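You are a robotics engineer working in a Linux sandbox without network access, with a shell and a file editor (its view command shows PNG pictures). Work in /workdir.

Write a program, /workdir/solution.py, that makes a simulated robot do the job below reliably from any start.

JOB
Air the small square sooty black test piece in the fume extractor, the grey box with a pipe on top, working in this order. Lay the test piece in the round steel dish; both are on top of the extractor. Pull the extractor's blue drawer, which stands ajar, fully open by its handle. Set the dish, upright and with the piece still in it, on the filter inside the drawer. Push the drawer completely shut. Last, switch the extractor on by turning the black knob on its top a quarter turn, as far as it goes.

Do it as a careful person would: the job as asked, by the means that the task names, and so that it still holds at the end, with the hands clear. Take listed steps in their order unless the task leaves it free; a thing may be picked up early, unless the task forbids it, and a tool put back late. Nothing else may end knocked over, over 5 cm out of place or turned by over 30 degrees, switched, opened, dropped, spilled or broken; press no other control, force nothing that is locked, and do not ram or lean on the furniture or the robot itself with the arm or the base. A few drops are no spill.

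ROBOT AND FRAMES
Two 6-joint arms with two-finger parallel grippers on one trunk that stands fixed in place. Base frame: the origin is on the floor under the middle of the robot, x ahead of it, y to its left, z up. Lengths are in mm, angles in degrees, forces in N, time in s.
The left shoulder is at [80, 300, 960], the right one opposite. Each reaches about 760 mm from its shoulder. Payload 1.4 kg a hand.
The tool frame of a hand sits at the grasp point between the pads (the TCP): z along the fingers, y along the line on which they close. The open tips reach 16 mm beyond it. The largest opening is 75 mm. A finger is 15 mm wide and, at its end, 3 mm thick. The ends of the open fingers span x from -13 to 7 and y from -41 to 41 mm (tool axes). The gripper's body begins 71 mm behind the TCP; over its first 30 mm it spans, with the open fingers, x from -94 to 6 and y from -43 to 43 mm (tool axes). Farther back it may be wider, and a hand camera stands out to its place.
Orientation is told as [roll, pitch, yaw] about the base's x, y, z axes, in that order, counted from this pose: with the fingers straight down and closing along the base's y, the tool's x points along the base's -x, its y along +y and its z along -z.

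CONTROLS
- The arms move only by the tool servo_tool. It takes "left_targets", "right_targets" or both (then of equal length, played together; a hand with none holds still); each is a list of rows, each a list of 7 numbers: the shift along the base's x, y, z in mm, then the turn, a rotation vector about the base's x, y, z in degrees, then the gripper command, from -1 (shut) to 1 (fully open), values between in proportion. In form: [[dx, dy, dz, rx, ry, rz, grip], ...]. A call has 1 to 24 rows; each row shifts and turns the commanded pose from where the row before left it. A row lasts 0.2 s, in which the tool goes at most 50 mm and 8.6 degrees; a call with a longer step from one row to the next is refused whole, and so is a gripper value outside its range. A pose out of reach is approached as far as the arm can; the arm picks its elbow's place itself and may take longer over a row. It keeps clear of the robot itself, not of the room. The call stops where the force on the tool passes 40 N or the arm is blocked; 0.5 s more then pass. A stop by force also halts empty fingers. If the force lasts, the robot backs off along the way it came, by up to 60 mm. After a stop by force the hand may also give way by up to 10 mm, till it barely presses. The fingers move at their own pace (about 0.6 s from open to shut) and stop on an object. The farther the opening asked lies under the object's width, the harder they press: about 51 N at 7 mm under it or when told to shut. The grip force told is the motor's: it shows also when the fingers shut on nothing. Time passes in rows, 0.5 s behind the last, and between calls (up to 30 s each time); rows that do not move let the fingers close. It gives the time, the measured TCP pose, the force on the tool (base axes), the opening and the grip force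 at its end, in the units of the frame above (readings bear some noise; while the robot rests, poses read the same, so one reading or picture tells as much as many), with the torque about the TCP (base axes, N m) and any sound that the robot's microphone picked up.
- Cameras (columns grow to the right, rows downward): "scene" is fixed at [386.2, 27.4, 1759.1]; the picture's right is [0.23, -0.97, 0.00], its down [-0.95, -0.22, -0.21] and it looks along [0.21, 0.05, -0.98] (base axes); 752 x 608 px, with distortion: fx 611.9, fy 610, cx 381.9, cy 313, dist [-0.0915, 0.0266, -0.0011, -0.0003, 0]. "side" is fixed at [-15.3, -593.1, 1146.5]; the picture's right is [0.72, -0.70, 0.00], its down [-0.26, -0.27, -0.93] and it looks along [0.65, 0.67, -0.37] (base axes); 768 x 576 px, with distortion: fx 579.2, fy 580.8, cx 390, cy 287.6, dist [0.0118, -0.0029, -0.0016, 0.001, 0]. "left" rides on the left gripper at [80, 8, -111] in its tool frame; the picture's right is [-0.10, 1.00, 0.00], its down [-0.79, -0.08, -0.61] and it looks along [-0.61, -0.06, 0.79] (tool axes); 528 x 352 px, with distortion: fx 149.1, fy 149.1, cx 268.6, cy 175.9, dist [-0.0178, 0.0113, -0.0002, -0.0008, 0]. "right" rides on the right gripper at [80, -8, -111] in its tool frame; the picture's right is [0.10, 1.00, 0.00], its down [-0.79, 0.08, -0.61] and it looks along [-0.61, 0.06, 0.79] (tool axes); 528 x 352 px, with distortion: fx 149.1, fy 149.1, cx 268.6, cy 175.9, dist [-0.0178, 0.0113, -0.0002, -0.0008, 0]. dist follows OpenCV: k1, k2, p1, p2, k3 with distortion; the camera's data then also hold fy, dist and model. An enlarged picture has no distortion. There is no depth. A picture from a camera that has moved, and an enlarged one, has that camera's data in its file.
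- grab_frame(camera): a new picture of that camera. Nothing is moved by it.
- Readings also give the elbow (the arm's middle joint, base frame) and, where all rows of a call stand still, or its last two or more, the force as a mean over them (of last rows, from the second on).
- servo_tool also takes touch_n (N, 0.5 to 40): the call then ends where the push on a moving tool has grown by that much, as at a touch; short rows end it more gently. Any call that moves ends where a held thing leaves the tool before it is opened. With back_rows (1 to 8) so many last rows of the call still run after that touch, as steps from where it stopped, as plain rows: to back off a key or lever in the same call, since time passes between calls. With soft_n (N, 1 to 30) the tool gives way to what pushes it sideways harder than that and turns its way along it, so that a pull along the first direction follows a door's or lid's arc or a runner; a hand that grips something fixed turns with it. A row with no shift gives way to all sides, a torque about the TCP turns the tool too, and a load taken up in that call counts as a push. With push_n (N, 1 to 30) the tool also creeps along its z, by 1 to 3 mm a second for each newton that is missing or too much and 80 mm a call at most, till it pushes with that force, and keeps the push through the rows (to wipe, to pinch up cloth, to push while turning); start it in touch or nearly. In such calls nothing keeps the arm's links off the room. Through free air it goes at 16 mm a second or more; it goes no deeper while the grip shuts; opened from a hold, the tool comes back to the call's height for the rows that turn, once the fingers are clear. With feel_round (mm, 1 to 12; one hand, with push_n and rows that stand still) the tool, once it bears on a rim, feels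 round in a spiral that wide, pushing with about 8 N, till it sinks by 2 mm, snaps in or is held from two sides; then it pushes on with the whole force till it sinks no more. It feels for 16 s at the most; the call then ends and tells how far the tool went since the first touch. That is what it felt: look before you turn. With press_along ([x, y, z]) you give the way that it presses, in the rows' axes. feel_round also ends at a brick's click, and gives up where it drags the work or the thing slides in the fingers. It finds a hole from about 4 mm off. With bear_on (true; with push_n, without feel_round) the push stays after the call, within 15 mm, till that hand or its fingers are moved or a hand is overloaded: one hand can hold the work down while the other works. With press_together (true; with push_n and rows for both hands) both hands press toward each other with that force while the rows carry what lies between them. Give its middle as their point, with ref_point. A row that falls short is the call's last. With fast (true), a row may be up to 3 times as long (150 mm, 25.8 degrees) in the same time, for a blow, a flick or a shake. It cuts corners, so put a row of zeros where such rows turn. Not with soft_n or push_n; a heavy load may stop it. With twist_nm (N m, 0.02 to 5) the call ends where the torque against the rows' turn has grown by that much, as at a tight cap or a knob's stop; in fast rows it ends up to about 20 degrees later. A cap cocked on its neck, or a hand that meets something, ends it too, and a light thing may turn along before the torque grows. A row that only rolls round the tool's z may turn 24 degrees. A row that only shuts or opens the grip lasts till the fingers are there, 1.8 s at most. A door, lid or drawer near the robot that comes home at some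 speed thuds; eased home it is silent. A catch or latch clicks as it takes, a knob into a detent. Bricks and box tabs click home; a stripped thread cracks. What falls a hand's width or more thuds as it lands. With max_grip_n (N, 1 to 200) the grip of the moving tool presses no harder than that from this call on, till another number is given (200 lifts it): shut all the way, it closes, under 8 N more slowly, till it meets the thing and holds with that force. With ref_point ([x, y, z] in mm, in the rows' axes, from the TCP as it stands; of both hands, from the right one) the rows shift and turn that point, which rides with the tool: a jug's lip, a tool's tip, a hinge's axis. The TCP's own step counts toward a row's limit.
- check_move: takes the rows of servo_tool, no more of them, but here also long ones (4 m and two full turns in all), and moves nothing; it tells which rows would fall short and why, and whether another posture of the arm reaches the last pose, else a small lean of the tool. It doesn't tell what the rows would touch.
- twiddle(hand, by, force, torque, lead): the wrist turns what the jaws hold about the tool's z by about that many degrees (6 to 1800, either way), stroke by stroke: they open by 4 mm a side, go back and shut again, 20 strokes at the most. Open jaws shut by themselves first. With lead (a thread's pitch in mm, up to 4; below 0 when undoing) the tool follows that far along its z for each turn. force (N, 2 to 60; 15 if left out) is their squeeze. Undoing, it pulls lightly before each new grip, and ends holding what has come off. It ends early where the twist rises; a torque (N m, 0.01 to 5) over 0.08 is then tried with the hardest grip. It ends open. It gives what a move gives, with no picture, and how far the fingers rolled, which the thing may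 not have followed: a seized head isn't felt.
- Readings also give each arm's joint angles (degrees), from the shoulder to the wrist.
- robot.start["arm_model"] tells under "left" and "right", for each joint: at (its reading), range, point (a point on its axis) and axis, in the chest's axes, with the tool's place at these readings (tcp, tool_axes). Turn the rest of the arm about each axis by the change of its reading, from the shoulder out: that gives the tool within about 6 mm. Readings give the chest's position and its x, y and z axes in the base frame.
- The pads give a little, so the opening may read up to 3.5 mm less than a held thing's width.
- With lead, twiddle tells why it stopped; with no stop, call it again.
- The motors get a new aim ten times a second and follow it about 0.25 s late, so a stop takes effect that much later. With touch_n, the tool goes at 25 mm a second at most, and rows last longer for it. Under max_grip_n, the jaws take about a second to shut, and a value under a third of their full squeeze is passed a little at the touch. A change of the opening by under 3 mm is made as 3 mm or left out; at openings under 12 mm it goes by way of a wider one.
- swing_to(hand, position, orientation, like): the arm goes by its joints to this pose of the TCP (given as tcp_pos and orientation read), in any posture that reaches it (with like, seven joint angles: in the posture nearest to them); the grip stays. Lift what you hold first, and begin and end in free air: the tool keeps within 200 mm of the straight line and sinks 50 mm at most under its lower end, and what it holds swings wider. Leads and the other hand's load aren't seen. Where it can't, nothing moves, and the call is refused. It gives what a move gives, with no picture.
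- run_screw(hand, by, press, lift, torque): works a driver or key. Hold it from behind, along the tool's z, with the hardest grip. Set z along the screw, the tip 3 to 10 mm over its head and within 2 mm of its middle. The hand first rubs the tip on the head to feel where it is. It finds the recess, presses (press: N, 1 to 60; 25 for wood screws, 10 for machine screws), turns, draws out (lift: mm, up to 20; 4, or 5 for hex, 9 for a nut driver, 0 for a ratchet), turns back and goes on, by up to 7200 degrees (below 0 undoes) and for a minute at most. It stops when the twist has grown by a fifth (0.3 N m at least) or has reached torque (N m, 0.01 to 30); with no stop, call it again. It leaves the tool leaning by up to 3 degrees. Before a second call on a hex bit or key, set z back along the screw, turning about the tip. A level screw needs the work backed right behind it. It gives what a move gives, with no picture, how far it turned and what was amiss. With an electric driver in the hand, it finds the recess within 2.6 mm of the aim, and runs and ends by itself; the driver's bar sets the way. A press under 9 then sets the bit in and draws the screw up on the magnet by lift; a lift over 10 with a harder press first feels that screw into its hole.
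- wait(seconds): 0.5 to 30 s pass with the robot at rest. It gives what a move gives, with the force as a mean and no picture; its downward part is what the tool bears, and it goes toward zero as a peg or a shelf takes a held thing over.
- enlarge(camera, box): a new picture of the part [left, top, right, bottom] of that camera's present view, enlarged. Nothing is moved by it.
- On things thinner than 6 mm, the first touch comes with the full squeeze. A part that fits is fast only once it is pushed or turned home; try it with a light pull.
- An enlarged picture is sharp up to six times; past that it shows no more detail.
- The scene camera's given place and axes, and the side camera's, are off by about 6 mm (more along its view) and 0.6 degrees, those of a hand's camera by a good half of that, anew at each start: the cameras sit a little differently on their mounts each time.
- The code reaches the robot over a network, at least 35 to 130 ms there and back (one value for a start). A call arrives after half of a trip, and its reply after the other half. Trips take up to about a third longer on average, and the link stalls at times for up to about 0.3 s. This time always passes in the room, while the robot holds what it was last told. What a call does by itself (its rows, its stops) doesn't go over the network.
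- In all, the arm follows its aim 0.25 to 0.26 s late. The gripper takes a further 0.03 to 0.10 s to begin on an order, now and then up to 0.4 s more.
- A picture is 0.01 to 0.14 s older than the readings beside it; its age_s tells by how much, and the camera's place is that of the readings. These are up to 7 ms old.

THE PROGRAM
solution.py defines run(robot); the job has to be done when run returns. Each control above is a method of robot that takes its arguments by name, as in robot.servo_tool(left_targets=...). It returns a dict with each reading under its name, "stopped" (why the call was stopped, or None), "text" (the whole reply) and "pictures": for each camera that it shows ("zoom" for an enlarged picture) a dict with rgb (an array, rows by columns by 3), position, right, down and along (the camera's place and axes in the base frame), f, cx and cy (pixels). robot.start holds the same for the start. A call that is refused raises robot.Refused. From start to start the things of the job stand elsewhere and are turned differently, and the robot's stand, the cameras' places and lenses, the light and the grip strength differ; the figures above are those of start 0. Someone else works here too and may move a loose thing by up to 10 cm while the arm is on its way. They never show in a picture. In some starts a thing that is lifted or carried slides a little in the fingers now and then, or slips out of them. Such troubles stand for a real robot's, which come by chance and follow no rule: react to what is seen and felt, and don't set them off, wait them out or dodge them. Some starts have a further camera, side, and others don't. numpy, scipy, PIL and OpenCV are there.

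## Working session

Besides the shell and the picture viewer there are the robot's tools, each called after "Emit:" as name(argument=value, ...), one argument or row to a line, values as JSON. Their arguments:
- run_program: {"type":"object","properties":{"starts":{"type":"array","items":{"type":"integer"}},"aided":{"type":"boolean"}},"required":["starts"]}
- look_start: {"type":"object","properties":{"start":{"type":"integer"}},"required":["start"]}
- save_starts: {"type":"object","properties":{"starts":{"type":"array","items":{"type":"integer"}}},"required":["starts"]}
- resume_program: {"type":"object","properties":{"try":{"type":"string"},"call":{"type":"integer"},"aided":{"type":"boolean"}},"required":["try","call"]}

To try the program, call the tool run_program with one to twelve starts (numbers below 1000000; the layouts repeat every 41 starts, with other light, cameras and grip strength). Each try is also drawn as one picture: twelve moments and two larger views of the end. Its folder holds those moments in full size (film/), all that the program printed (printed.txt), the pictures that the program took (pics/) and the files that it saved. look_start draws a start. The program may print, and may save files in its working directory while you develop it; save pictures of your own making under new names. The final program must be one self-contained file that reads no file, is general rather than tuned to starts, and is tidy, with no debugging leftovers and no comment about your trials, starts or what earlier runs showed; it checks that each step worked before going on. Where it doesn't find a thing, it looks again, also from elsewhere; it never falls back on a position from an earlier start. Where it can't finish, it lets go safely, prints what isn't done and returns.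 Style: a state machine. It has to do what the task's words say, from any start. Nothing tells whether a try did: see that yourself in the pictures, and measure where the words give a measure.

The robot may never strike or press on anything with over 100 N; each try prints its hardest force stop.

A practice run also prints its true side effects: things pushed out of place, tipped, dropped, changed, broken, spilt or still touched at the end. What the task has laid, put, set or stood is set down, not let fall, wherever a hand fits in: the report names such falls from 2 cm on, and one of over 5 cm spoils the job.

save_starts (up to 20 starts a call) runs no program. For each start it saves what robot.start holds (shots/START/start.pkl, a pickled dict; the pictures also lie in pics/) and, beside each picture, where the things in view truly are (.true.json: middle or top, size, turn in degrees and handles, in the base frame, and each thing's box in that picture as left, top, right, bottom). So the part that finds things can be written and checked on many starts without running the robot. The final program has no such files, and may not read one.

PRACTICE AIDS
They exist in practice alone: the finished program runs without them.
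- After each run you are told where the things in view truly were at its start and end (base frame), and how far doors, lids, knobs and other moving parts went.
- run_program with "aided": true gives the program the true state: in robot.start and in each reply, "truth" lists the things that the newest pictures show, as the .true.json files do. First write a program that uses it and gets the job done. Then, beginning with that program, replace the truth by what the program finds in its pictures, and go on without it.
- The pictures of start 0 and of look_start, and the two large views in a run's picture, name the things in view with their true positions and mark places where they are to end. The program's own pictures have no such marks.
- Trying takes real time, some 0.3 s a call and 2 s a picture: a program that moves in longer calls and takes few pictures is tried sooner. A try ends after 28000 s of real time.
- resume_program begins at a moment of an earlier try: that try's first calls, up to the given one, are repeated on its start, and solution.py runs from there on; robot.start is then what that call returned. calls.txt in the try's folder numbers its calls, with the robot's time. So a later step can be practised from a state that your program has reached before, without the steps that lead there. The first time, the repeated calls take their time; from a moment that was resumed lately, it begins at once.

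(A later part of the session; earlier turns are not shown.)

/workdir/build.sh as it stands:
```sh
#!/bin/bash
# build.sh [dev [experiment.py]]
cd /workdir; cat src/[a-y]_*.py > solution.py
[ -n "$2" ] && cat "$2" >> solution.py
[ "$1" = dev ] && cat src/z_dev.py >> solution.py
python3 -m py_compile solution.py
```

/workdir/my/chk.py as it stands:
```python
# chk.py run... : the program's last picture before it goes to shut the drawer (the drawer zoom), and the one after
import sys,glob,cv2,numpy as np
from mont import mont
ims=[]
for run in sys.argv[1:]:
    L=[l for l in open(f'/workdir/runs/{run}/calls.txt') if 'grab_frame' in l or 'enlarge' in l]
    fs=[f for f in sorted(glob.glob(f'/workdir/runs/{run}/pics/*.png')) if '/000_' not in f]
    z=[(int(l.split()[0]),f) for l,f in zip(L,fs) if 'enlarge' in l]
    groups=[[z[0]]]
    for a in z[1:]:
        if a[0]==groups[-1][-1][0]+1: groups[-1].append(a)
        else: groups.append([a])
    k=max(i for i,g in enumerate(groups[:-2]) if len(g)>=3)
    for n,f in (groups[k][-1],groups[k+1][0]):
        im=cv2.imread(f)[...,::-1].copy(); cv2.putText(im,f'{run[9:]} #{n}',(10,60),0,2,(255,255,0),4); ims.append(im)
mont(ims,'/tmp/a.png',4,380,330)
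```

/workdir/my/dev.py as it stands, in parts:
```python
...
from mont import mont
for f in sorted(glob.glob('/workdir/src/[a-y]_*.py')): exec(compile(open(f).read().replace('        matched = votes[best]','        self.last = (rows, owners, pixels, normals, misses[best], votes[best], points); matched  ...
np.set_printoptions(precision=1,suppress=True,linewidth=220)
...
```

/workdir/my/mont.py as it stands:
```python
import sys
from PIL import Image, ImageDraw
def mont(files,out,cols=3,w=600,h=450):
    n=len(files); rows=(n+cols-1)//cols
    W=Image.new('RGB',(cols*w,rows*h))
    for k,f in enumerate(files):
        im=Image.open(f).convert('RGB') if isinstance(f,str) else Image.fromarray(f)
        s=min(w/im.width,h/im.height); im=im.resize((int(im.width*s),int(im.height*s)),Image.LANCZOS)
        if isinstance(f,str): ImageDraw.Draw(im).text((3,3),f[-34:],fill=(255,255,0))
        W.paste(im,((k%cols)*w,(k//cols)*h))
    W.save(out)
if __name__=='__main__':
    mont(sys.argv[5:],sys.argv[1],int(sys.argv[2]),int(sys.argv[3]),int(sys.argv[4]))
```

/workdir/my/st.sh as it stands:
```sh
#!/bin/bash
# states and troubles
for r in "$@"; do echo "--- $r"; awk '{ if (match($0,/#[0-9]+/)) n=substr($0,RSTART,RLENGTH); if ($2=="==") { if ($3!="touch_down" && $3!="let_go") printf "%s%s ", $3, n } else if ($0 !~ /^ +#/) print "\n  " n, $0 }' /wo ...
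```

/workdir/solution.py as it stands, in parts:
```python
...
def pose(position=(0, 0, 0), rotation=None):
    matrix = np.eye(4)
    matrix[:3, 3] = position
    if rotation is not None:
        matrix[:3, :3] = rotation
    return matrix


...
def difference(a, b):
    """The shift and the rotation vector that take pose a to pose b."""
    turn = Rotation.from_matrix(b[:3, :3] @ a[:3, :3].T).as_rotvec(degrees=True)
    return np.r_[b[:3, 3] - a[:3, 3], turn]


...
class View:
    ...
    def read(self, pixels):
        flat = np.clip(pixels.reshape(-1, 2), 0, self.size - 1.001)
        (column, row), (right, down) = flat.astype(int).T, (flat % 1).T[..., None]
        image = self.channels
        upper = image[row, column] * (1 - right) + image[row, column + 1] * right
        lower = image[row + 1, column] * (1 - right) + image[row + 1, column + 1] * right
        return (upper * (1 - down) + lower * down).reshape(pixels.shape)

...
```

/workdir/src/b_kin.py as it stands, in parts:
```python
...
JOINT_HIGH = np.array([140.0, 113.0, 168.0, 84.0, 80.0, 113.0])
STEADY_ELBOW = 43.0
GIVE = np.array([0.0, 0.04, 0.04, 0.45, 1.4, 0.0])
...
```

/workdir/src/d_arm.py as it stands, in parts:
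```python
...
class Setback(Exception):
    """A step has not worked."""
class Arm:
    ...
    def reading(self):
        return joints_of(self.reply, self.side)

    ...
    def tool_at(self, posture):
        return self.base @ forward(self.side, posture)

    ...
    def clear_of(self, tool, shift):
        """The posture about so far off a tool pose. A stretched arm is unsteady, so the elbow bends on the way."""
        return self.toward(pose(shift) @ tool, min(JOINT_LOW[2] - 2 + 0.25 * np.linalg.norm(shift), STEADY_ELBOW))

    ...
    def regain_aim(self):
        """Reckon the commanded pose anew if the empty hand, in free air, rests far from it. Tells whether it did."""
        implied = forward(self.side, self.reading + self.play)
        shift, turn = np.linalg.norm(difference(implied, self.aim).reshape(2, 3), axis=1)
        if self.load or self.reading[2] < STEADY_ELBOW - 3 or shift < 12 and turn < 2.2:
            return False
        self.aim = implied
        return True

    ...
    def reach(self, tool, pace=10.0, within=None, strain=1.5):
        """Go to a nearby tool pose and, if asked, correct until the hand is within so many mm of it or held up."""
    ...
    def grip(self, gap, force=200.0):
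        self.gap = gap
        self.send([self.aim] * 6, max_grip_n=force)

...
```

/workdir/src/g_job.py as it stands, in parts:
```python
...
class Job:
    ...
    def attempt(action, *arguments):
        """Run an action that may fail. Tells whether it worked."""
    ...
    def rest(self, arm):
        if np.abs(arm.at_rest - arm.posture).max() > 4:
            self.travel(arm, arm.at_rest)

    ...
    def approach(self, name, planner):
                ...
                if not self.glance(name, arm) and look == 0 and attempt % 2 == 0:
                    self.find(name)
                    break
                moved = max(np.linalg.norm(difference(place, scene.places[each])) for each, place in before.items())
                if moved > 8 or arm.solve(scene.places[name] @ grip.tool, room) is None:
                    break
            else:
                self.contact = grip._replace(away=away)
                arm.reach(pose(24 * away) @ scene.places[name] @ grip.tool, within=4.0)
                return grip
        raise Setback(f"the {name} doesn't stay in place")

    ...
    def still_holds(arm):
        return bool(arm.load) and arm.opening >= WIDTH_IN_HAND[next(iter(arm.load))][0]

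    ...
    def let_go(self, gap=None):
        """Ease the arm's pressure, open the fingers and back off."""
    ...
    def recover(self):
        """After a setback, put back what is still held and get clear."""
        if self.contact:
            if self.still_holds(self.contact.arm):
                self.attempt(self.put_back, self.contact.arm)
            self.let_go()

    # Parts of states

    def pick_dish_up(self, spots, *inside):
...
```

```bash
cd /workdir; ls runs/027_start79 runs/027_start79/film runs/026_start79/pics | head -70 | tr '\n' ' '; grep -n "room" src/e_scene.py src/c_vision.py | head; grep -n "ROOM\|PIPE" src/*.py | head; sed -n '/== turn_knob/,$p' runs/026_start79/log.txt | grep -v "spot" | sed 's/, / /g' | cut -c1-170 | head -16
```

```text
runs/026_start79/pics: 000_left.json 000_left.png 000_right.json 000_right.png 000_scene.json 000_scene.png 000_side.json 000_side.png 001_scene.json 001_scene.png 002_side.json 002_side.png 005_left.json 005_left.png 008_right.json 008_right.png 011_zoom.json 011_zoom.png 012_zoom.json 012_zoom.png 013_zoom.json 013_zoom.png 017_left.json 017_left.png 020_left.json 020_left.png 035_left.json 035_left.png 039_left.json 039_left.png 052_zoom.json 052_zoom.png 053_zoom.json 053_zoom.png 054_zoom.json 054_zoom.png 060_right.json 060_right.png 064_right.json 064_right.png 081_zoom.json 081_zoom.png 082_zoom.json 082_zoom.png 084_zoom.json 084_zoom.png 089_left.json 089_left.png 092_left.json 092_left.png 102_left.json 102_left.png 107_left.json 107_left.png 110_left.json 110_left.png 121_zoom.json 121_zoom.png 122_zoom.json 122_zoom.png 123_zoom.json 123_zoom.png 126_right.json 126_right.png 130_right.json 130_right.png 149_zoom.json 149_zoom.png 151_zoom.json src/e_scene.py:213:                 "room": [Drum(COLLAR_RADIUS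 + 5, 0, far, pipe), Box((WORK_ROOM_RIGHT, -far, -far), (far, far, far)),
src/a_geom.py:21:WORK_ROOM_RIGHT, WORK_ROOM_FRONT = 245.0, -775.0
src/a_geom.py:22:PIPE_AT = (120.0, 120.0)
src/a_geom.py:23:PIPE_RADIUS, COLLAR_RADIUS, COLLAR_HEIGHT = 39.5, 48.0, 40.0
src/c_vision.py:67:    pipe = np.r_[PIPE_AT, 0]
src/c_vision.py:68:    edges += rod(pipe + 60 * Z, pipe + 320 * Z, PIPE_RADIUS, eye, EITHER, 10, 0.3)
src/c_vision.py:157:                     + [ring(np.r_[PIPE_AT, 0], COLLAR_RADIUS, BLUE, 48)])
src/c_vision.py:163:        inner, pipe = TOP_HALF - 4, pose(np.r_[PIPE_AT, 0])
src/c_vision.py:164:        return [Box((-inner, -inner, -TOP_HEIGHT), (inner, inner, -4)), Drum(PIPE_RADIUS - 3, 0, 1500, pipe),
src/e_scene.py:211:        pipe, far = pose(np.r_[PIPE_AT, 0]), 3000
src/e_scene.py:213:                 "room": [Drum(COLLAR_RADIUS + 5, 0, far, pipe), Box((WORK_ROOM_RIGHT, -far, -far), (far, far, far)),
[294s] == turn_knob
   #125 l n6 d[0 0 0] at [-461.4 -160.2 191.8] q[0 3 99 77 0 0] F[1 0 0] tz0.0 o27.8 
   #126 l n13 d[161 -144 -50] at [-251.1 -144.5 136.7] q[-13 34 69 71 -3 70] F[-6 3 -3] tz-0.03 o27.8 
   #127 l n13 d[78 -82 -26] at [-114.7 -131.4 102.0] q[-20 60 32 76 -1 108] F[-8 3 -6] tz-0.04 o27.8 
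  #127 resid l - [0.0 0.2 -2.7 8.5 -0.0 0.1] [-24.7 9.4 4.6 2.0 5.6 0.1] [23.6 13.1 1.0 2.6 -6.1 0.3]
   #128 l n1 d[0 0 0] at [-112.4 -130.3 106.0] q[-20 60 31 76 -1 108] F[-10 4 -6] tz-0.03 o27.8 
   #129 l n1 d[0 0 0] at [-112.1 -130.2 106.5] q[-20 60 31 76 -1 108] F[-9 4 -6] tz-0.05 o27.8 
  #130 look l  jump [0.3 -2.5 0.4 1.8 -1.1 0.2] ex0.71/127 dr0.44/77 di0.00/0 pi0.00/0 kn0.85/53
   #131 l n3 d[5 0 -46] at [-112.1 -132.3 65.0] q[-20 65 30 75 -2 107] F[-6 2 -3] tz0.04 o27.8 
  #131 resid l - [0.0 0.2 -1.3 6.3 -0.0 0.1] [-20.3 7.5 0.3 1.7 4.9 0.1] [16.8 8.8 3.0 1.8 -4.0 -0.1]
   #132 l n1 d[0 0 0] at [-112.1 -132.2 65.0] q[-20 65 30 75 -2 107] F[-7 2 -3] tz0.03 o27.8 
  #133 look l  jump [-2.1 -3.2 -0.8 0.3 -0.5 -0.2] ex0.77/93 dr0.36/69 di0.00/0 pi0.00/0 kn0.83/25
   #134 l n5 d[1 2 -3] at [-133.4 -141.4 47.9] q[-19 64 35 77 -2 107] F[15 -6 0] tz0.02 o27.8 
   #135 l n2 d[3 -4 2] at [-131.2 -142.3 53.0] q[-19 63 36 76 -2 107] F[10 -3 1] tz-0.04 o27.8 
   #136 l n8 d[0 0 -30] at [-129.3 -141.6 26.5] q[-20 63 42 70 -2 107] F[8 -3 0] tz-0.04 o27.8 
   #137 l n6 d[0 0 0] at [-131.1 -142.2 23.7] q[-20 63 43 69 -2 107] F[-10 3 0] tz0.04 o10.1 
```

View /workdir/runs/027_start79/film.png

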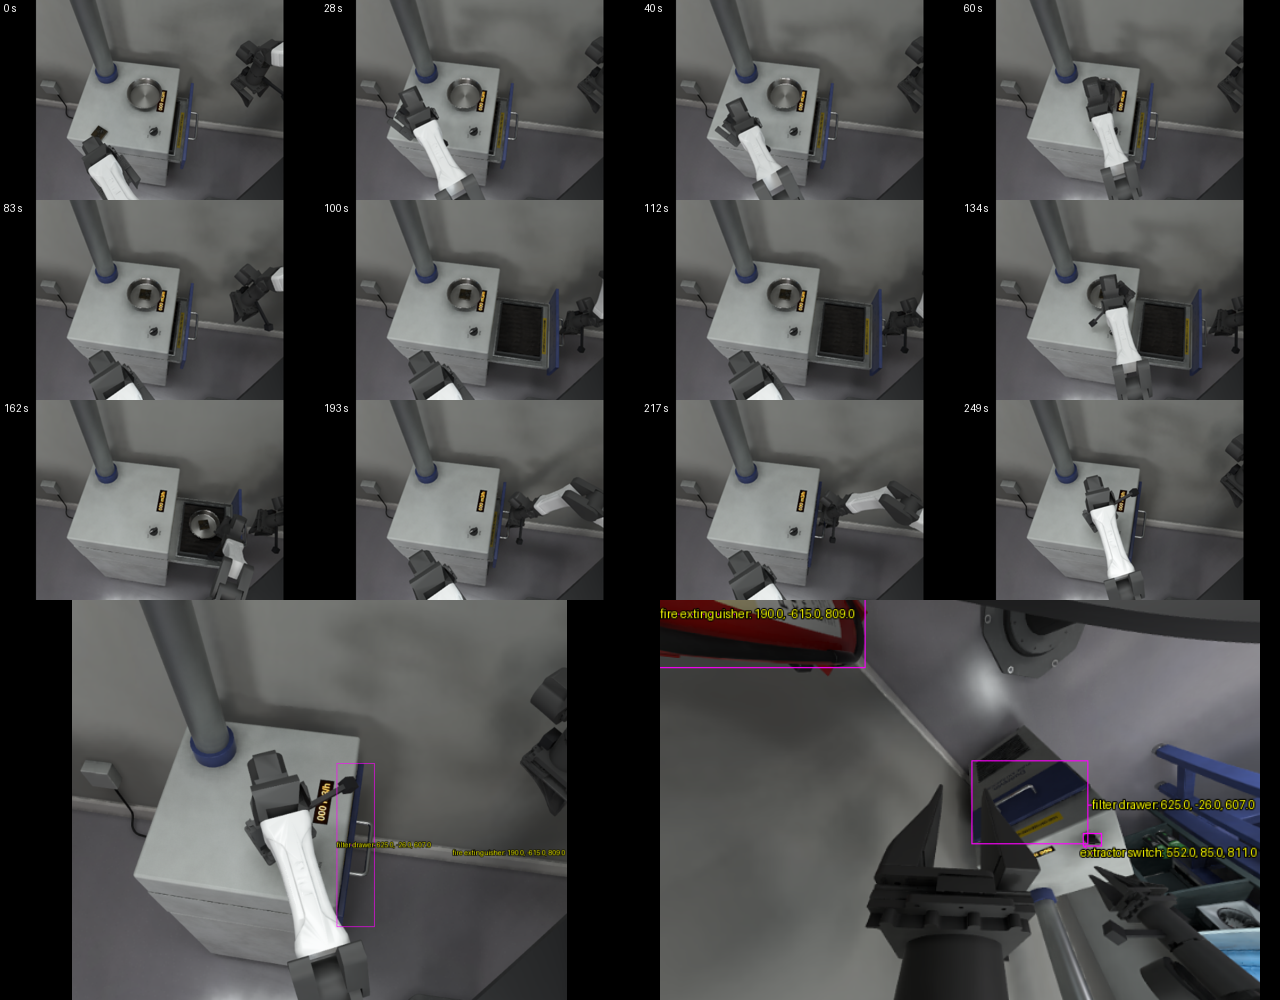

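```bash
cd /workdir; f=$(grep -l "don't hold the knob" runs/*/log.txt | tail -1); echo $f; sed -n '/== turn_knob/,$p' $f | grep -v "spot" | sed 's/, / /g' | cut -c1-150 | head -18
```

```text
runs/026_start41/log.txt
[275s] == turn_knob
   #125 l n6 d[0 0 0] at [-461.5 -214.0 194.2] q[0 3 98 78 0 0] F[2 0 0] tz-0.04 o25.6 
   #126 l n13 d[175 -123 -66] at [-254.4 -175.3 134.3] q[-9 37 68 72 -3 66] F[-6 1 -2] tz-0.07 o25.6 
   #127 l n13 d[97 -59 -33] at [-143.9 -146.9 96.3] q[-15 65 25 83 0 100] F[10 -2 0] tz-0.05 o25.6 
  #127 resid l - [-0.1 -0.4 1.7 -1.4 0.1 0.2] [0.7 -1.3 -3.6 0.0 -0.1 0.0] [-1.4 0.9 -4.6 -0.1 1.0 -0.1]
   #128 l n1 d[0 0 0] at [-142.5 -146.1 98.1] q[-15 65 24 83 0 100] F[7 0 2] tz-0.06 o25.6 
  #129 look l  jump [3.1 1.2 8.8 1.0 -2.5 0.1] ex0.77/140 dr0.63/55 di0.00/0 pi0.00/0 kn0.77/56
   #130 l n4 d[1 -3 -59] at [-137.1 -147.1 51.4] q[-15 67 34 75 0 100] F[-12 4 -2] tz0.01 o25.2 
  #130 resid l - [-0.1 0.2 -0.9 -0.5 0.1 0.2] [4.9 -2.4 2.8 -0.2 -1.2 0.0] [-3.6 -3.8 -10.6 -0.6 1.0 -0.1]
   #131 l n1 d[0 0 0] at [-141.1 -149.5 49.6] q[-15 67 34 76 0 100] F[-15 4 -2] tz-0.01 o25.2 
  #132 look l  jump [-7.4 -3.9 -10.2 -0.7 1.6 -0.0] ex0.76/90 dr0.55/65 di0.00/0 pi0.00/0 kn0.79/24
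   #133 l n4 d[20 -2 8] at [-146.3 -150.8 40.5] q[-15 70 28 79 0 100] F[-5 1 2] tz0.09 o25.2 
   #134 l n4 d[8 -3 9] at [-144.5 -150.9 42.4] q[-15 67 33 75 0 100] F[-18 6 -2] tz0.05 o24.8 
   #135 l n9 d[-6 2 -35] at [-146.3 -153.4 36.3] q[-15 67 34 75 -1 100] F[-8 2 6] tz0.15 o24.8 
   #136 l n7 d[3 0 -14] at [-145.9 -154.9 32.8] q[-15 68 33 76 -1 100] F[-11 4 9] tz0.14 o24.8 
   #137 l n6 d[0 0 0] at [-136.4 -147.7 24.5] q[-15 69 35 71 -1 100] F[-8 3 5] tz0.02 o0.0 
[300s] TURN_KNOB: the fingers don't hold the knob
[300s] == let_go
```

```bash
cd /workdir/my && python3 - <<'EOF'
def sub(f, a, b):
    p='/workdir/src/'+f; s=open(p).read(); assert s.count(a)==1,(f,a,s.count(a)); open(p,'w').write(s.replace(a,b))
sub('d_arm.py','''        """Reckon the commanded pose anew if the empty hand, in free air, rests far from it. Tells whether it did."""''',
'''        """Reckon the commanded pose anew if the free, well bent arm rests far from it. Tells whether it did."""''')
sub('d_arm.py','self.reading[2] < STEADY_ELBOW - 3 or shift < 12 and turn < 2.2','self.reading[2] < WELL_BENT_ELBOW or (shift < 12 and turn < 2.2)')
sub('b_kin.py','STEADY_ELBOW = 43.0','STEADY_ELBOW, WELL_BENT_ELBOW = 43.0, 55.0')
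sub('g_job.py','''                arm.reach(pose(24 * away) @ scene.places[name] @ grip.tool, within=4.0)
                return grip
''','''                hover = arm.tool_at(arm.clear_of(scene.places[name] @ grip.tool, 24 * away))
                arm.reach(hover, within=4.0)
                if np.linalg.norm(difference(arm.tool, hover)[:3]) > 13:
                    raise Setback(f"the hand doesn't get in line with the {name}")
                return grip
''')
sub('g_job.py','''        if self.contact:
            if self.still_holds(self.contact.arm):
                self.attempt(self.put_back, self.contact.arm)
            self.let_go()
''','''        if self.contact:
            arm = self.contact.arm
            if self.still_holds(arm):
                self.attempt(self.put_back, arm)
            self.let_go()
            self.rest(arm)
''')
EOF
cd /workdir && ./build.sh && awk 'length>120' solution.py; ./build.sh dev; grep -n "def leave" -A14 src/e_scene.py; for r in runs/0{1,2}*; do grep -l "DRAW_PIECE\|== draw_piece\|== shift_dish\|== push_piece\|slipped\|left the tool" $r/log.txt $r/printed.txt 2>/dev/null; done | tr '\n' ' '
```

```text
165:    def leave(self, arm):
166-        """Note the arm's load as standing level on what lies under it."""
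167-        for name, held in arm.load.items():
168-            place = arm.tool @ held
169-            x, y = place[:2, 3]
170-            height = FILTER_BED if y < -TOP_HALF else 0.0
171-            if name == "piece" and np.hypot(*(self.places["dish"][:2, 3] - (x, y))) < DISH_RADIUS:
172-                height += DISH_FLOOR
173-            self.places[name] = pose((x, y, height), rot("z", yaw_of(place)))
174-        arm.load = {}
175-
176-    def slide(self, out):
177-        """Note the drawer, with what is in it, as that far out."""
178-        shift = pose((self.drawer_out - out) * Y)
179-        for name in ("drawer", *self.in_drawer):
runs/010_start30/log.txt runs/011_start30/log.txt runs/011_start6/log.txt runs/014_start30/log.txt runs/015_start6/log.txt runs/016_start0/log.txt runs/016_start1/log.txt runs/016_start10/log.txt runs/016_start35/log.txt runs/018_start37/log.txt runs/018_start71/log.txt runs/019_start13/log.txt runs/019_start37/log.txt runs/019_start71/log.txt runs/019_start78/log.txt runs/020_start102/log.txt runs/021_start86/log.txt runs/022_start210/printed.txt runs/023_start215/printed.txt runs/026_start47/log.txt runs/026_start51/log.txt 
```

Emit:
run_program(
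  starts=[30,6,0,1,10,35,37,71,13,78,102,86],
  aided=true,
)

```text
start 30: the program ran to its end; ended at 446 s after 213 calls; force stops 0; side effects: none; picture: runs/047_start30/film.png
truly, at the start (base frame, mm): sooty test piece middle [791.0, 228.0, 804.0], turned -130.0 degrees; steel parts dish middle [640.0, 166.0, 821.0], turned 28.0 degrees; filter drawer middle [582.0, -68.0, 607.0], slid to 60.0 (shut 0.0, open 300.0); used filter middle [658.0, 7.0, 584.0], turned -45.0 degrees; extractor switch middle [552.0, 85.0, 811.0], turned to 0.0 degrees (shut 0.0, open 90.0); fire extinguisher middle [190.0, -615.0, 809.0], turned -135.0 degrees
truly, at the end (base frame, mm): sooty test piece middle [714.0, 38.0, 623.0], turned -121.0 degrees; steel parts dish middle [713.0, 40.0, 626.0], turned 10.0 degrees; filter drawer middle [625.0, -26.0, 607.0], slid to -0.0 (shut 0.0, open 300.0); used filter middle [700.0, 49.0, 584.0], turned -45.0 degrees; extractor switch middle [552.0, 85.0, 811.0], turned to 89.8 degrees (shut 0.0, open 90.0); fire extinguisher middle [190.0, -615.0, 809.0], turned -135.0 degrees
truly, parts that move: filter drawer slides from 0 (shut) to 300 (open) mm: 60 at the start, -0 to 300 on the way, -0 at the end; extractor switch turns from 0 (shut) to 90 (open) degrees: 0 at the start, 0 to 90 on the way, 89.8 at the end

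start 6: the program ran to its end; ended at 350 s after 167 calls; force stops 0; side effects: none; picture: runs/047_start6/film.png
truly, at the start (base frame, mm): sooty test piece middle [781.0, 247.0, 804.0], turned -122.0 degrees; steel parts dish middle [652.0, 173.0, 821.0], turned 112.0 degrees; filter drawer middle [617.0, -33.0, 607.0], slid to 60.0 (shut 0.0, open 300.0); used filter middle [693.0, 42.0, 584.0], turned -45.0 degrees; extractor switch middle [587.0, 121.0, 811.0], turned to 0.0 degrees (shut 0.0, open 90.0); fire extinguisher middle [225.0, -580.0, 809.0], turned -135.0 degrees
truly, at the end (base frame, mm): sooty test piece middle [750.0, 78.0, 623.0], turned -129.0 degrees; steel parts dish middle [750.0, 79.0, 626.0], turned 85.0 degrees; filter drawer middle [660.0, 9.0, 607.0], slid to -0.0 (shut 0.0, open 300.0); used filter middle [735.0, 85.0, 584.0], turned -45.0 degrees; extractor switch middle [587.0, 120.0, 811.0], turned to 90.0 degrees (shut 0.0, open 90.0); fire extinguisher middle [225.0, -580.0, 809.0], turned -135.0 degrees
truly, parts that move: filter drawer slides from 0 (shut) to 300 (open) mm: 60 at the start, -0 to 300 on the way, -0 at the end; extractor switch turns from 0 (shut) to 90 (open) degrees: 0 at the start, 0 to 90 on the way, 90 at the end

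start 0: the program ran to its end; ended at 325 s after 152 calls; force stops 0; side effects: none; picture: runs/047_start0/film.png
truly, at the start (base frame, mm): sooty test piece middle [761.0, 263.0, 804.0], turned -6.0 degrees; steel parts dish middle [655.0, 67.0, 821.0], turned -40.0 degrees; filter drawer middle [617.0, -33.0, 607.0], slid to 60.0 (shut 0.0, open 300.0); used filter middle [693.0, 42.0, 584.0], turned -45.0 degrees; extractor switch middle [587.0, 121.0, 811.0], turned to 0.0 degrees (shut 0.0, open 90.0); fire extinguisher middle [225.0, -580.0, 809.0], turned -135.0 degrees
truly, at the end (base frame, mm): sooty test piece middle [747.0, 80.0, 623.0], turned -7.0 degrees; steel parts dish middle [742.0, 83.0, 626.0], turned -24.0 degrees; filter drawer middle [660.0, 9.0, 607.0], slid to -0.0 (shut 0.0, open 300.0); used filter middle [735.0, 85.0, 584.0], turned -45.0 degrees; extractor switch middle [587.0, 120.0, 811.0], turned to 90.0 degrees (shut 0.0, open 90.0); fire extinguisher middle [225.0, -580.0, 809.0], turned -135.0 degrees
truly, parts that move: filter drawer slides from 0 (shut) to 300 (open) mm: 60 at the start, -0 to 300 on the way, -0 at the end; extractor switch turns from 0 (shut) to 90 (open) degrees: 0 at the start, 0 to 90 on the way, 90 at the end

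start 1: the program ran to its end; ended at 339 s after 162 calls; force stops 0; side effects: none; picture: runs/047_start1/film.png
truly, at the start (base frame, mm): sooty test piece middle [767.0, 267.0, 804.0], turned 170.0 degrees; steel parts dish middle [658.0, 168.0, 821.0], turned -69.0 degrees; filter drawer middle [582.0, -68.0, 607.0], slid to 60.0 (shut 0.0, open 300.0); used filter middle [658.0, 7.0, 584.0], turned -45.0 degrees; extractor switch middle [552.0, 85.0, 811.0], turned to 0.0 degrees (shut 0.0, open 90.0); fire extinguisher middle [190.0, -615.0, 809.0], turned -135.0 degrees
truly, at the end (base frame, mm): steel parts dish middle [704.0, 45.0, 626.0], turned -90.0 degrees; filter drawer middle [625.0, -26.0, 607.0], slid to -0.0 (shut 0.0, open 300.0); used filter middle [700.0, 49.0, 584.0], turned -45.0 degrees; extractor switch middle [552.0, 85.0, 811.0], turned to 90.0 degrees (shut 0.0, open 90.0); fire extinguisher middle [190.0, -615.0, 809.0], turned -135.0 degrees
truly, parts that move: filter drawer slides from 0 (shut) to 300 (open) mm: 60 at the start, -0 to 300 on the way, -0 at the end; extractor switch turns from 0 (shut) to 90 (open) degrees: 0 at the start, 0 to 90 on the way, 90 at the end

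start 10: the program ran to its end; ended at 363 s after 171 calls; force stops 0; side effects: none; picture: runs/047_start10/film.png
truly, at the start (base frame, mm): sooty test piece middle [786.0, 261.0, 804.0], turned -169.0 degrees; steel parts dish middle [700.0, 99.0, 821.0], turned -46.0 degrees; filter drawer middle [617.0, -33.0, 607.0], slid to 60.0 (shut 0.0, open 300.0); used filter middle [693.0, 42.0, 584.0], turned -45.0 degrees; extractor switch middle [587.0, 121.0, 811.0], turned to 0.0 degrees (shut 0.0, open 90.0); fire extinguisher middle [225.0, -580.0, 809.0], turned -135.0 degrees
truly, at the end (base frame, mm): sooty test piece middle [746.0, 75.0, 623.0], turned 149.0 degrees; steel parts dish middle [744.0, 77.0, 626.0], turned -60.0 degrees; filter drawer middle [660.0, 9.0, 607.0], slid to -0.0 (shut 0.0, open 300.0); used filter middle [735.0, 85.0, 584.0], turned -45.0 degrees; extractor switch middle [587.0, 120.0, 811.0], turned to 90.0 degrees (shut 0.0, open 90.0); fire extinguisher middle [225.0, -580.0, 809.0], turned -135.0 degrees
truly, parts that move: filter drawer slides from 0 (shut) to 300 (open) mm: 60 at the start, -0 to 300 on the way, -0 at the end; extractor switch turns from 0 (shut) to 90 (open) degrees: 0 at the start, 0 to 90 on the way, 90 at the end

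start 35: the program ran to its end; ended at 359 s after 169 calls; force stops 0; side effects: none; picture: runs/047_start35/film.png
truly, at the start (base frame, mm): sooty test piece middle [770.0, 197.0, 804.0], turned 66.0 degrees; steel parts dish middle [641.0, 100.0, 821.0], turned -98.0 degrees; filter drawer middle [547.0, -33.0, 607.0], slid to 60.0 (shut 0.0, open 300.0); used filter middle [622.0, 42.0, 584.0], turned -45.0 degrees; extractor switch middle [516.0, 121.0, 811.0], turned to 0.0 degrees (shut 0.0, open 90.0); fire extinguisher middle [154.0, -580.0, 809.0], turned -135.0 degrees
truly, at the end (base frame, mm): filter drawer middle [589.0, 9.0, 607.0], slid to -0.0 (shut 0.0, open 300.0); used filter middle [665.0, 85.0, 584.0], turned -45.0 degrees; extractor switch middle [517.0, 120.0, 811.0], turned to 90.0 degrees (shut 0.0, open 90.0); fire extinguisher middle [154.0, -580.0, 809.0], turned -135.0 degrees
truly, parts that move: filter drawer slides from 0 (shut) to 300 (open) mm: 60 at the start, -0 to 300 on the way, -0 at the end; extractor switch turns from 0 (shut) to 90 (open) degrees: 0 at the start, 0 to 90 on the way, 90 at the end

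start 37: the program ran to its end; ended at 427 s after 194 calls; force stops 0; side effects: none; picture: runs/047_start37/film.png
truly, at the start (base frame, mm): sooty test piece middle [767.0, 169.0, 804.0], turned 142.0 degrees; steel parts dish middle [628.0, 40.0, 821.0], turned -72.0 degrees; filter drawer middle [547.0, -104.0, 607.0], slid to 60.0 (shut 0.0, open 300.0); used filter middle [622.0, -28.0, 584.0], turned -45.0 degrees; extractor switch middle [516.0, 50.0, 811.0], turned to 0.0 degrees (shut 0.0, open 90.0); fire extinguisher middle [154.0, -650.0, 809.0], turned -135.0 degrees
truly, at the end (base frame, mm): sooty test piece middle [672.0, 14.0, 623.0], turned 153.0 degrees; steel parts dish middle [669.0, 16.0, 626.0], turned -73.0 degrees; filter drawer middle [589.0, -61.0, 607.0], slid to -0.0 (shut 0.0, open 300.0); used filter middle [665.0, 14.0, 584.0], turned -45.0 degrees; extractor switch middle [517.0, 49.0, 811.0], turned to 90.0 degrees (shut 0.0, open 90.0)
truly, parts that move: filter drawer slides from 0 (shut) to 300 (open) mm: 60 at the start, -0 to 300 on the way, -0 at the end; extractor switch turns from 0 (shut) to 90 (open) degrees: 0 at the start, 0 to 90 on the way, 90 at the end

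start 71: the program ran to its end; ended at 383 s after 191 calls; force stops 0; side effects: none; picture: runs/047_start71/film.png
truly, at the start (base frame, mm): sooty test piece middle [791.0, 228.0, 804.0], turned -130.0 degrees; steel parts dish middle [640.0, 166.0, 821.0], turned 28.0 degrees; filter drawer middle [582.0, -68.0, 607.0], slid to 60.0 (shut 0.0, open 300.0); used filter middle [658.0, 7.0, 584.0], turned -45.0 degrees; extractor switch middle [552.0, 85.0, 811.0], turned to 0.0 degrees (shut 0.0, open 90.0); fire extinguisher middle [190.0, -615.0, 809.0], turned -135.0 degrees
truly, at the end (base frame, mm): sooty test piece middle [705.0, 51.0, 623.0], turned -121.0 degrees; steel parts dish middle [705.0, 51.0, 626.0], turned 10.0 degrees; filter drawer middle [625.0, -26.0, 607.0], slid to -0.0 (shut 0.0, open 300.0); used filter middle [700.0, 49.0, 584.0], turned -45.0 degrees; extractor switch middle [552.0, 85.0, 811.0], turned to 90.0 degrees (shut 0.0, open 90.0); fire extinguisher middle [190.0, -615.0, 809.0], turned -135.0 degrees
truly, parts that move: filter drawer slides from 0 (shut) to 300 (open) mm: 60 at the start, -0 to 300 on the way, -0 at the end; extractor switch turns from 0 (shut) to 90 (open) degrees: 0 at the start, 0 to 90 on the way, 90 at the end

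start 13: the program ran to its end; ended at 285 s after 143 calls; force stops 0; side effects: none; picture: runs/047_start13/film.png
truly, at the start (base frame, mm): sooty test piece middle [682.0, 231.0, 804.0], turned 35.0 degrees; steel parts dish middle [610.0, 99.0, 821.0], turned -132.0 degrees; filter drawer middle [441.0, -68.0, 607.0], slid to 60.0 (shut 0.0, open 300.0); used filter middle [516.0, 7.0, 584.0], turned -45.0 degrees; extractor switch middle [410.0, 85.0, 811.0], turned to 0.0 degrees (shut 0.0, open 90.0)
truly, at the end (base frame, mm): filter drawer middle [483.0, -26.0, 607.0], slid to -0.0 (shut 0.0, open 300.0); used filter middle [559.0, 49.0, 584.0], turned -45.0 degrees; extractor switch middle [411.0, 85.0, 811.0], turned to 90.0 degrees (shut 0.0, open 90.0)
truly, parts that move: filter drawer slides from 0 (shut) to 300 (open) mm: 60 at the start, -0 to 300 on the way, -0 at the end; extractor switch turns from 0 (shut) to 90 (open) degrees: 0 at the start, 0 to 90 on the way, 90 at the end

start 78: the program ran to its end; ended at 515 s after 233 calls; force stops 0; side effects: none; picture: runs/047_start78/film.png
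truly, at the start (base frame, mm): sooty test piece middle [767.0, 169.0, 804.0], turned 142.0 degrees; steel parts dish middle [628.0, 40.0, 821.0], turned -72.0 degrees; filter drawer middle [547.0, -104.0, 607.0], slid to 60.0 (shut 0.0, open 300.0); used filter middle [622.0, -28.0, 584.0], turned -45.0 degrees; extractor switch middle [516.0, 50.0, 811.0], turned to 0.0 degrees (shut 0.0, open 90.0); fire extinguisher middle [154.0, -650.0, 809.0], turned -135.0 degrees
truly, at the end (base frame, mm): sooty test piece middle [673.0, 10.0, 623.0], turned 122.0 degrees; steel parts dish middle [672.0, 13.0, 626.0], turned -135.0 degrees; filter drawer middle [589.0, -61.0, 607.0], slid to -0.0 (shut 0.0, open 300.0); used filter middle [665.0, 14.0, 584.0], turned -45.0 degrees; extractor switch middle [517.0, 49.0, 811.0], turned to 90.0 degrees (shut 0.0, open 90.0)
truly, parts that move: filter drawer slides from 0 (shut) to 300 (open) mm: 60 at the start, -0 to 300 on the way, -0 at the end; extractor switch turns from 0 (shut) to 90 (open) degrees: 0 at the start, 0 to 90 on the way, 90 at the end

start 102: the program ran to its end; ended at 364 s after 171 calls; force stops 0; side effects: none; picture: runs/047_start102/film.png
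truly, at the start (base frame, mm): sooty test piece middle [727.0, 160.0, 804.0], turned 129.0 degrees; steel parts dish middle [562.0, 62.0, 821.0], turned 147.0 degrees; filter drawer middle [511.0, -68.0, 607.0], slid to 60.0 (shut 0.0, open 300.0); used filter middle [587.0, 7.0, 584.0], turned -45.0 degrees; extractor switch middle [481.0, 85.0, 811.0], turned to 0.0 degrees (shut 0.0, open 90.0); fire extinguisher middle [119.0, -615.0, 809.0], turned -135.0 degrees
truly, at the end (base frame, mm): sooty test piece middle [633.0, 34.0, 623.0], turned 125.0 degrees; steel parts dish middle [633.0, 38.0, 626.0], turned 116.0 degrees; filter drawer middle [554.0, -26.0, 607.0], slid to 0.2 (shut 0.0, open 300.0); used filter middle [629.0, 49.0, 584.0], turned -45.0 degrees; extractor switch middle [481.0, 85.0, 811.0], turned to 90.0 degrees (shut 0.0, open 90.0); fire extinguisher middle [119.0, -615.0, 809.0], turned -135.0 degrees
truly, parts that move: filter drawer slides from 0 (shut) to 300 (open) mm: 60 at the start, -0 to 300 on the way, 0.2 at the end; extractor switch turns from 0 (shut) to 90 (open) degrees: 0 at the start, 0 to 90 on the way, 90 at the end

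start 86: the program ran to its end; ended at 289 s after 137 calls; force stops 0; side effects: none; picture: runs/047_start86/film.png
truly, at the start (base frame, mm): sooty test piece middle [673.0, 221.0, 804.0], turned -91.0 degrees; steel parts dish middle [626.0, 59.0, 821.0], turned 130.0 degrees; filter drawer middle [511.0, -68.0, 607.0], slid to 60.0 (shut 0.0, open 300.0); used filter middle [587.0, 7.0, 584.0], turned -45.0 degrees; extractor switch middle [481.0, 85.0, 811.0], turned to 0.0 degrees (shut 0.0, open 90.0); fire extinguisher middle [119.0, -615.0, 809.0], turned -135.0 degrees
truly, at the end (base frame, mm): sooty test piece middle [636.0, 44.0, 623.0], turned -115.0 degrees; steel parts dish middle [634.0, 46.0, 626.0], turned 128.0 degrees; filter drawer middle [554.0, -26.0, 607.0], slid to 0.0 (shut 0.0, open 300.0); used filter middle [629.0, 50.0, 584.0], turned -45.0 degrees; extractor switch middle [481.0, 85.0, 811.0], turned to 90.0 degrees (shut 0.0, open 90.0); fire extinguisher middle [119.0, -615.0, 809.0], turned -135.0 degrees
truly, parts that move: filter drawer slides from 0 (shut) to 300 (open) mm: 60 at the start, -0 to 300 on the way, 0 at the end; extractor switch turns from 0 (shut) to 90 (open) degrees: 0 at the start, 0 to 90 on the way, 90 at the end
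```

```bash
cd /workdir && ./build.sh; cd my; ./st.sh $(cd ../runs; ls -d 047*) | grep -v "real\|The job is done" | cut -c1-260; python3 chk.py 047_start1 047_start35 047_start13 046_start216 046_start11
```

```text
--- 047_start0
survey take_piece#9 lay_piece#34 open_drawer#48 take_dish#70 set_dish#86 shut_drawer#103 turn_knob#126 
--- 047_start1
survey take_piece#9 draw_piece_nearer#11 take_piece#33 lay_piece#51 open_drawer#64 take_dish#86 set_dish#102 shut_drawer#119 turn_knob#141 
--- 047_start10
survey take_piece#9 draw_piece_nearer#11 take_piece#34 lay_piece#55 open_drawer#67 take_dish#90 set_dish#106 shut_drawer#124 turn_knob#148 
--- 047_start102
survey take_piece#9 draw_piece_nearer#11 take_piece#33 lay_piece#55 open_drawer#67 take_dish#90 set_dish#106 shut_drawer#124 turn_knob#148 
--- 047_start13
survey take_piece#8 lay_piece#24 open_drawer#39 take_dish#61 set_dish#77 shut_drawer#96 turn_knob#123 
--- 047_start30
survey take_piece#9 draw_piece_nearer#11 take_piece#47 draw_piece_nearer#55 take_piece#79 lay_piece#96 open_drawer#109 take_dish#131 set_dish#148 shut_drawer#167 turn_knob#191 
--- 047_start35
survey take_piece#8 draw_piece_nearer#10 take_piece#33 lay_piece#58 open_drawer#70 take_dish#93 set_dish#109 shut_drawer#126 turn_knob#148 
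--- 047_start37
survey take_piece#9 draw_piece_nearer#11 push_piece_nearer#11 take_piece#31 draw_piece_nearer#33 take_piece#53 lay_piece#78 open_drawer#91 take_dish#114 set_dish#130 shut_drawer#147 turn_knob#170 
--- 047_start6
survey take_piece#9 draw_piece_nearer#11 take_piece#33 lay_piece#51 open_drawer#63 take_dish#85 set_dish#103 shut_drawer#122 turn_knob#145 
--- 047_start71
survey take_piece#9 draw_piece_nearer#11 take_piece#38 
  #54 [246s] TAKE_PIECE: the left arm was stopped: stopped in row 12 (left hand): the held thing left the tool; the commanded pose is now the measured one
take_piece#58 lay_piece#76 open_drawer#90 take_dish#112 set_dish#128 shut_drawer#146 turn_knob#169 
--- 047_start78
survey take_piece#9 draw_piece_nearer#11 push_piece_nearer#11 take_piece#28 draw_piece_nearer#30 push_piece_nearer#30 shift_dish#30 take_piece#58 draw_piece_nearer#60 push_piece_nearer#60 take_piece#75 draw_piece_nearer#77 take_piece#97 lay_piece#116 open_draw
--- 047_start86
survey take_piece#9 lay_piece#26 open_drawer#38 take_dish#59 set_dish#75 shut_drawer#92 turn_knob#117 
```

View /tmp/a.png

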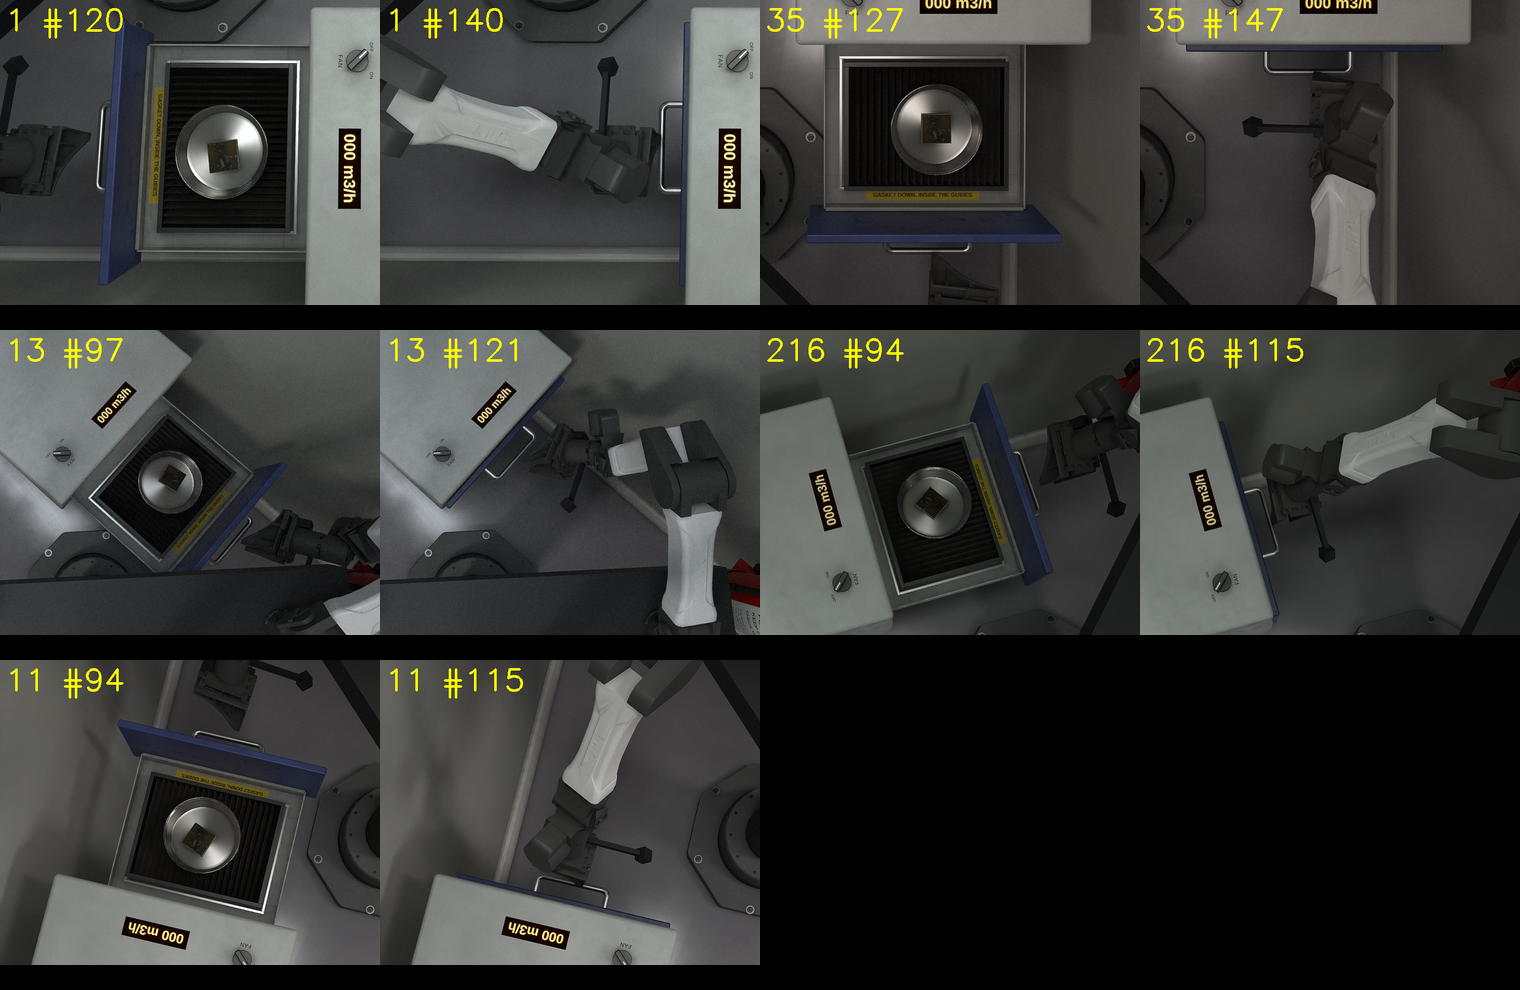

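```bash
cd /workdir && ./build.sh && cp solution.py my/solution_048.py && wc -l solution.py && grep -n "truth\|open(\|pickle\|start [0-9]\|TODO\|import " solution.py
```

```text
1904 solution.py
6:import itertools
7:from collections import Counter, namedtuple
8:from enum import Enum, auto
9:from functools import lru_cache
11:import cv2
12:import numpy as np
13:from scipy.spatial.transform import Rotation
```

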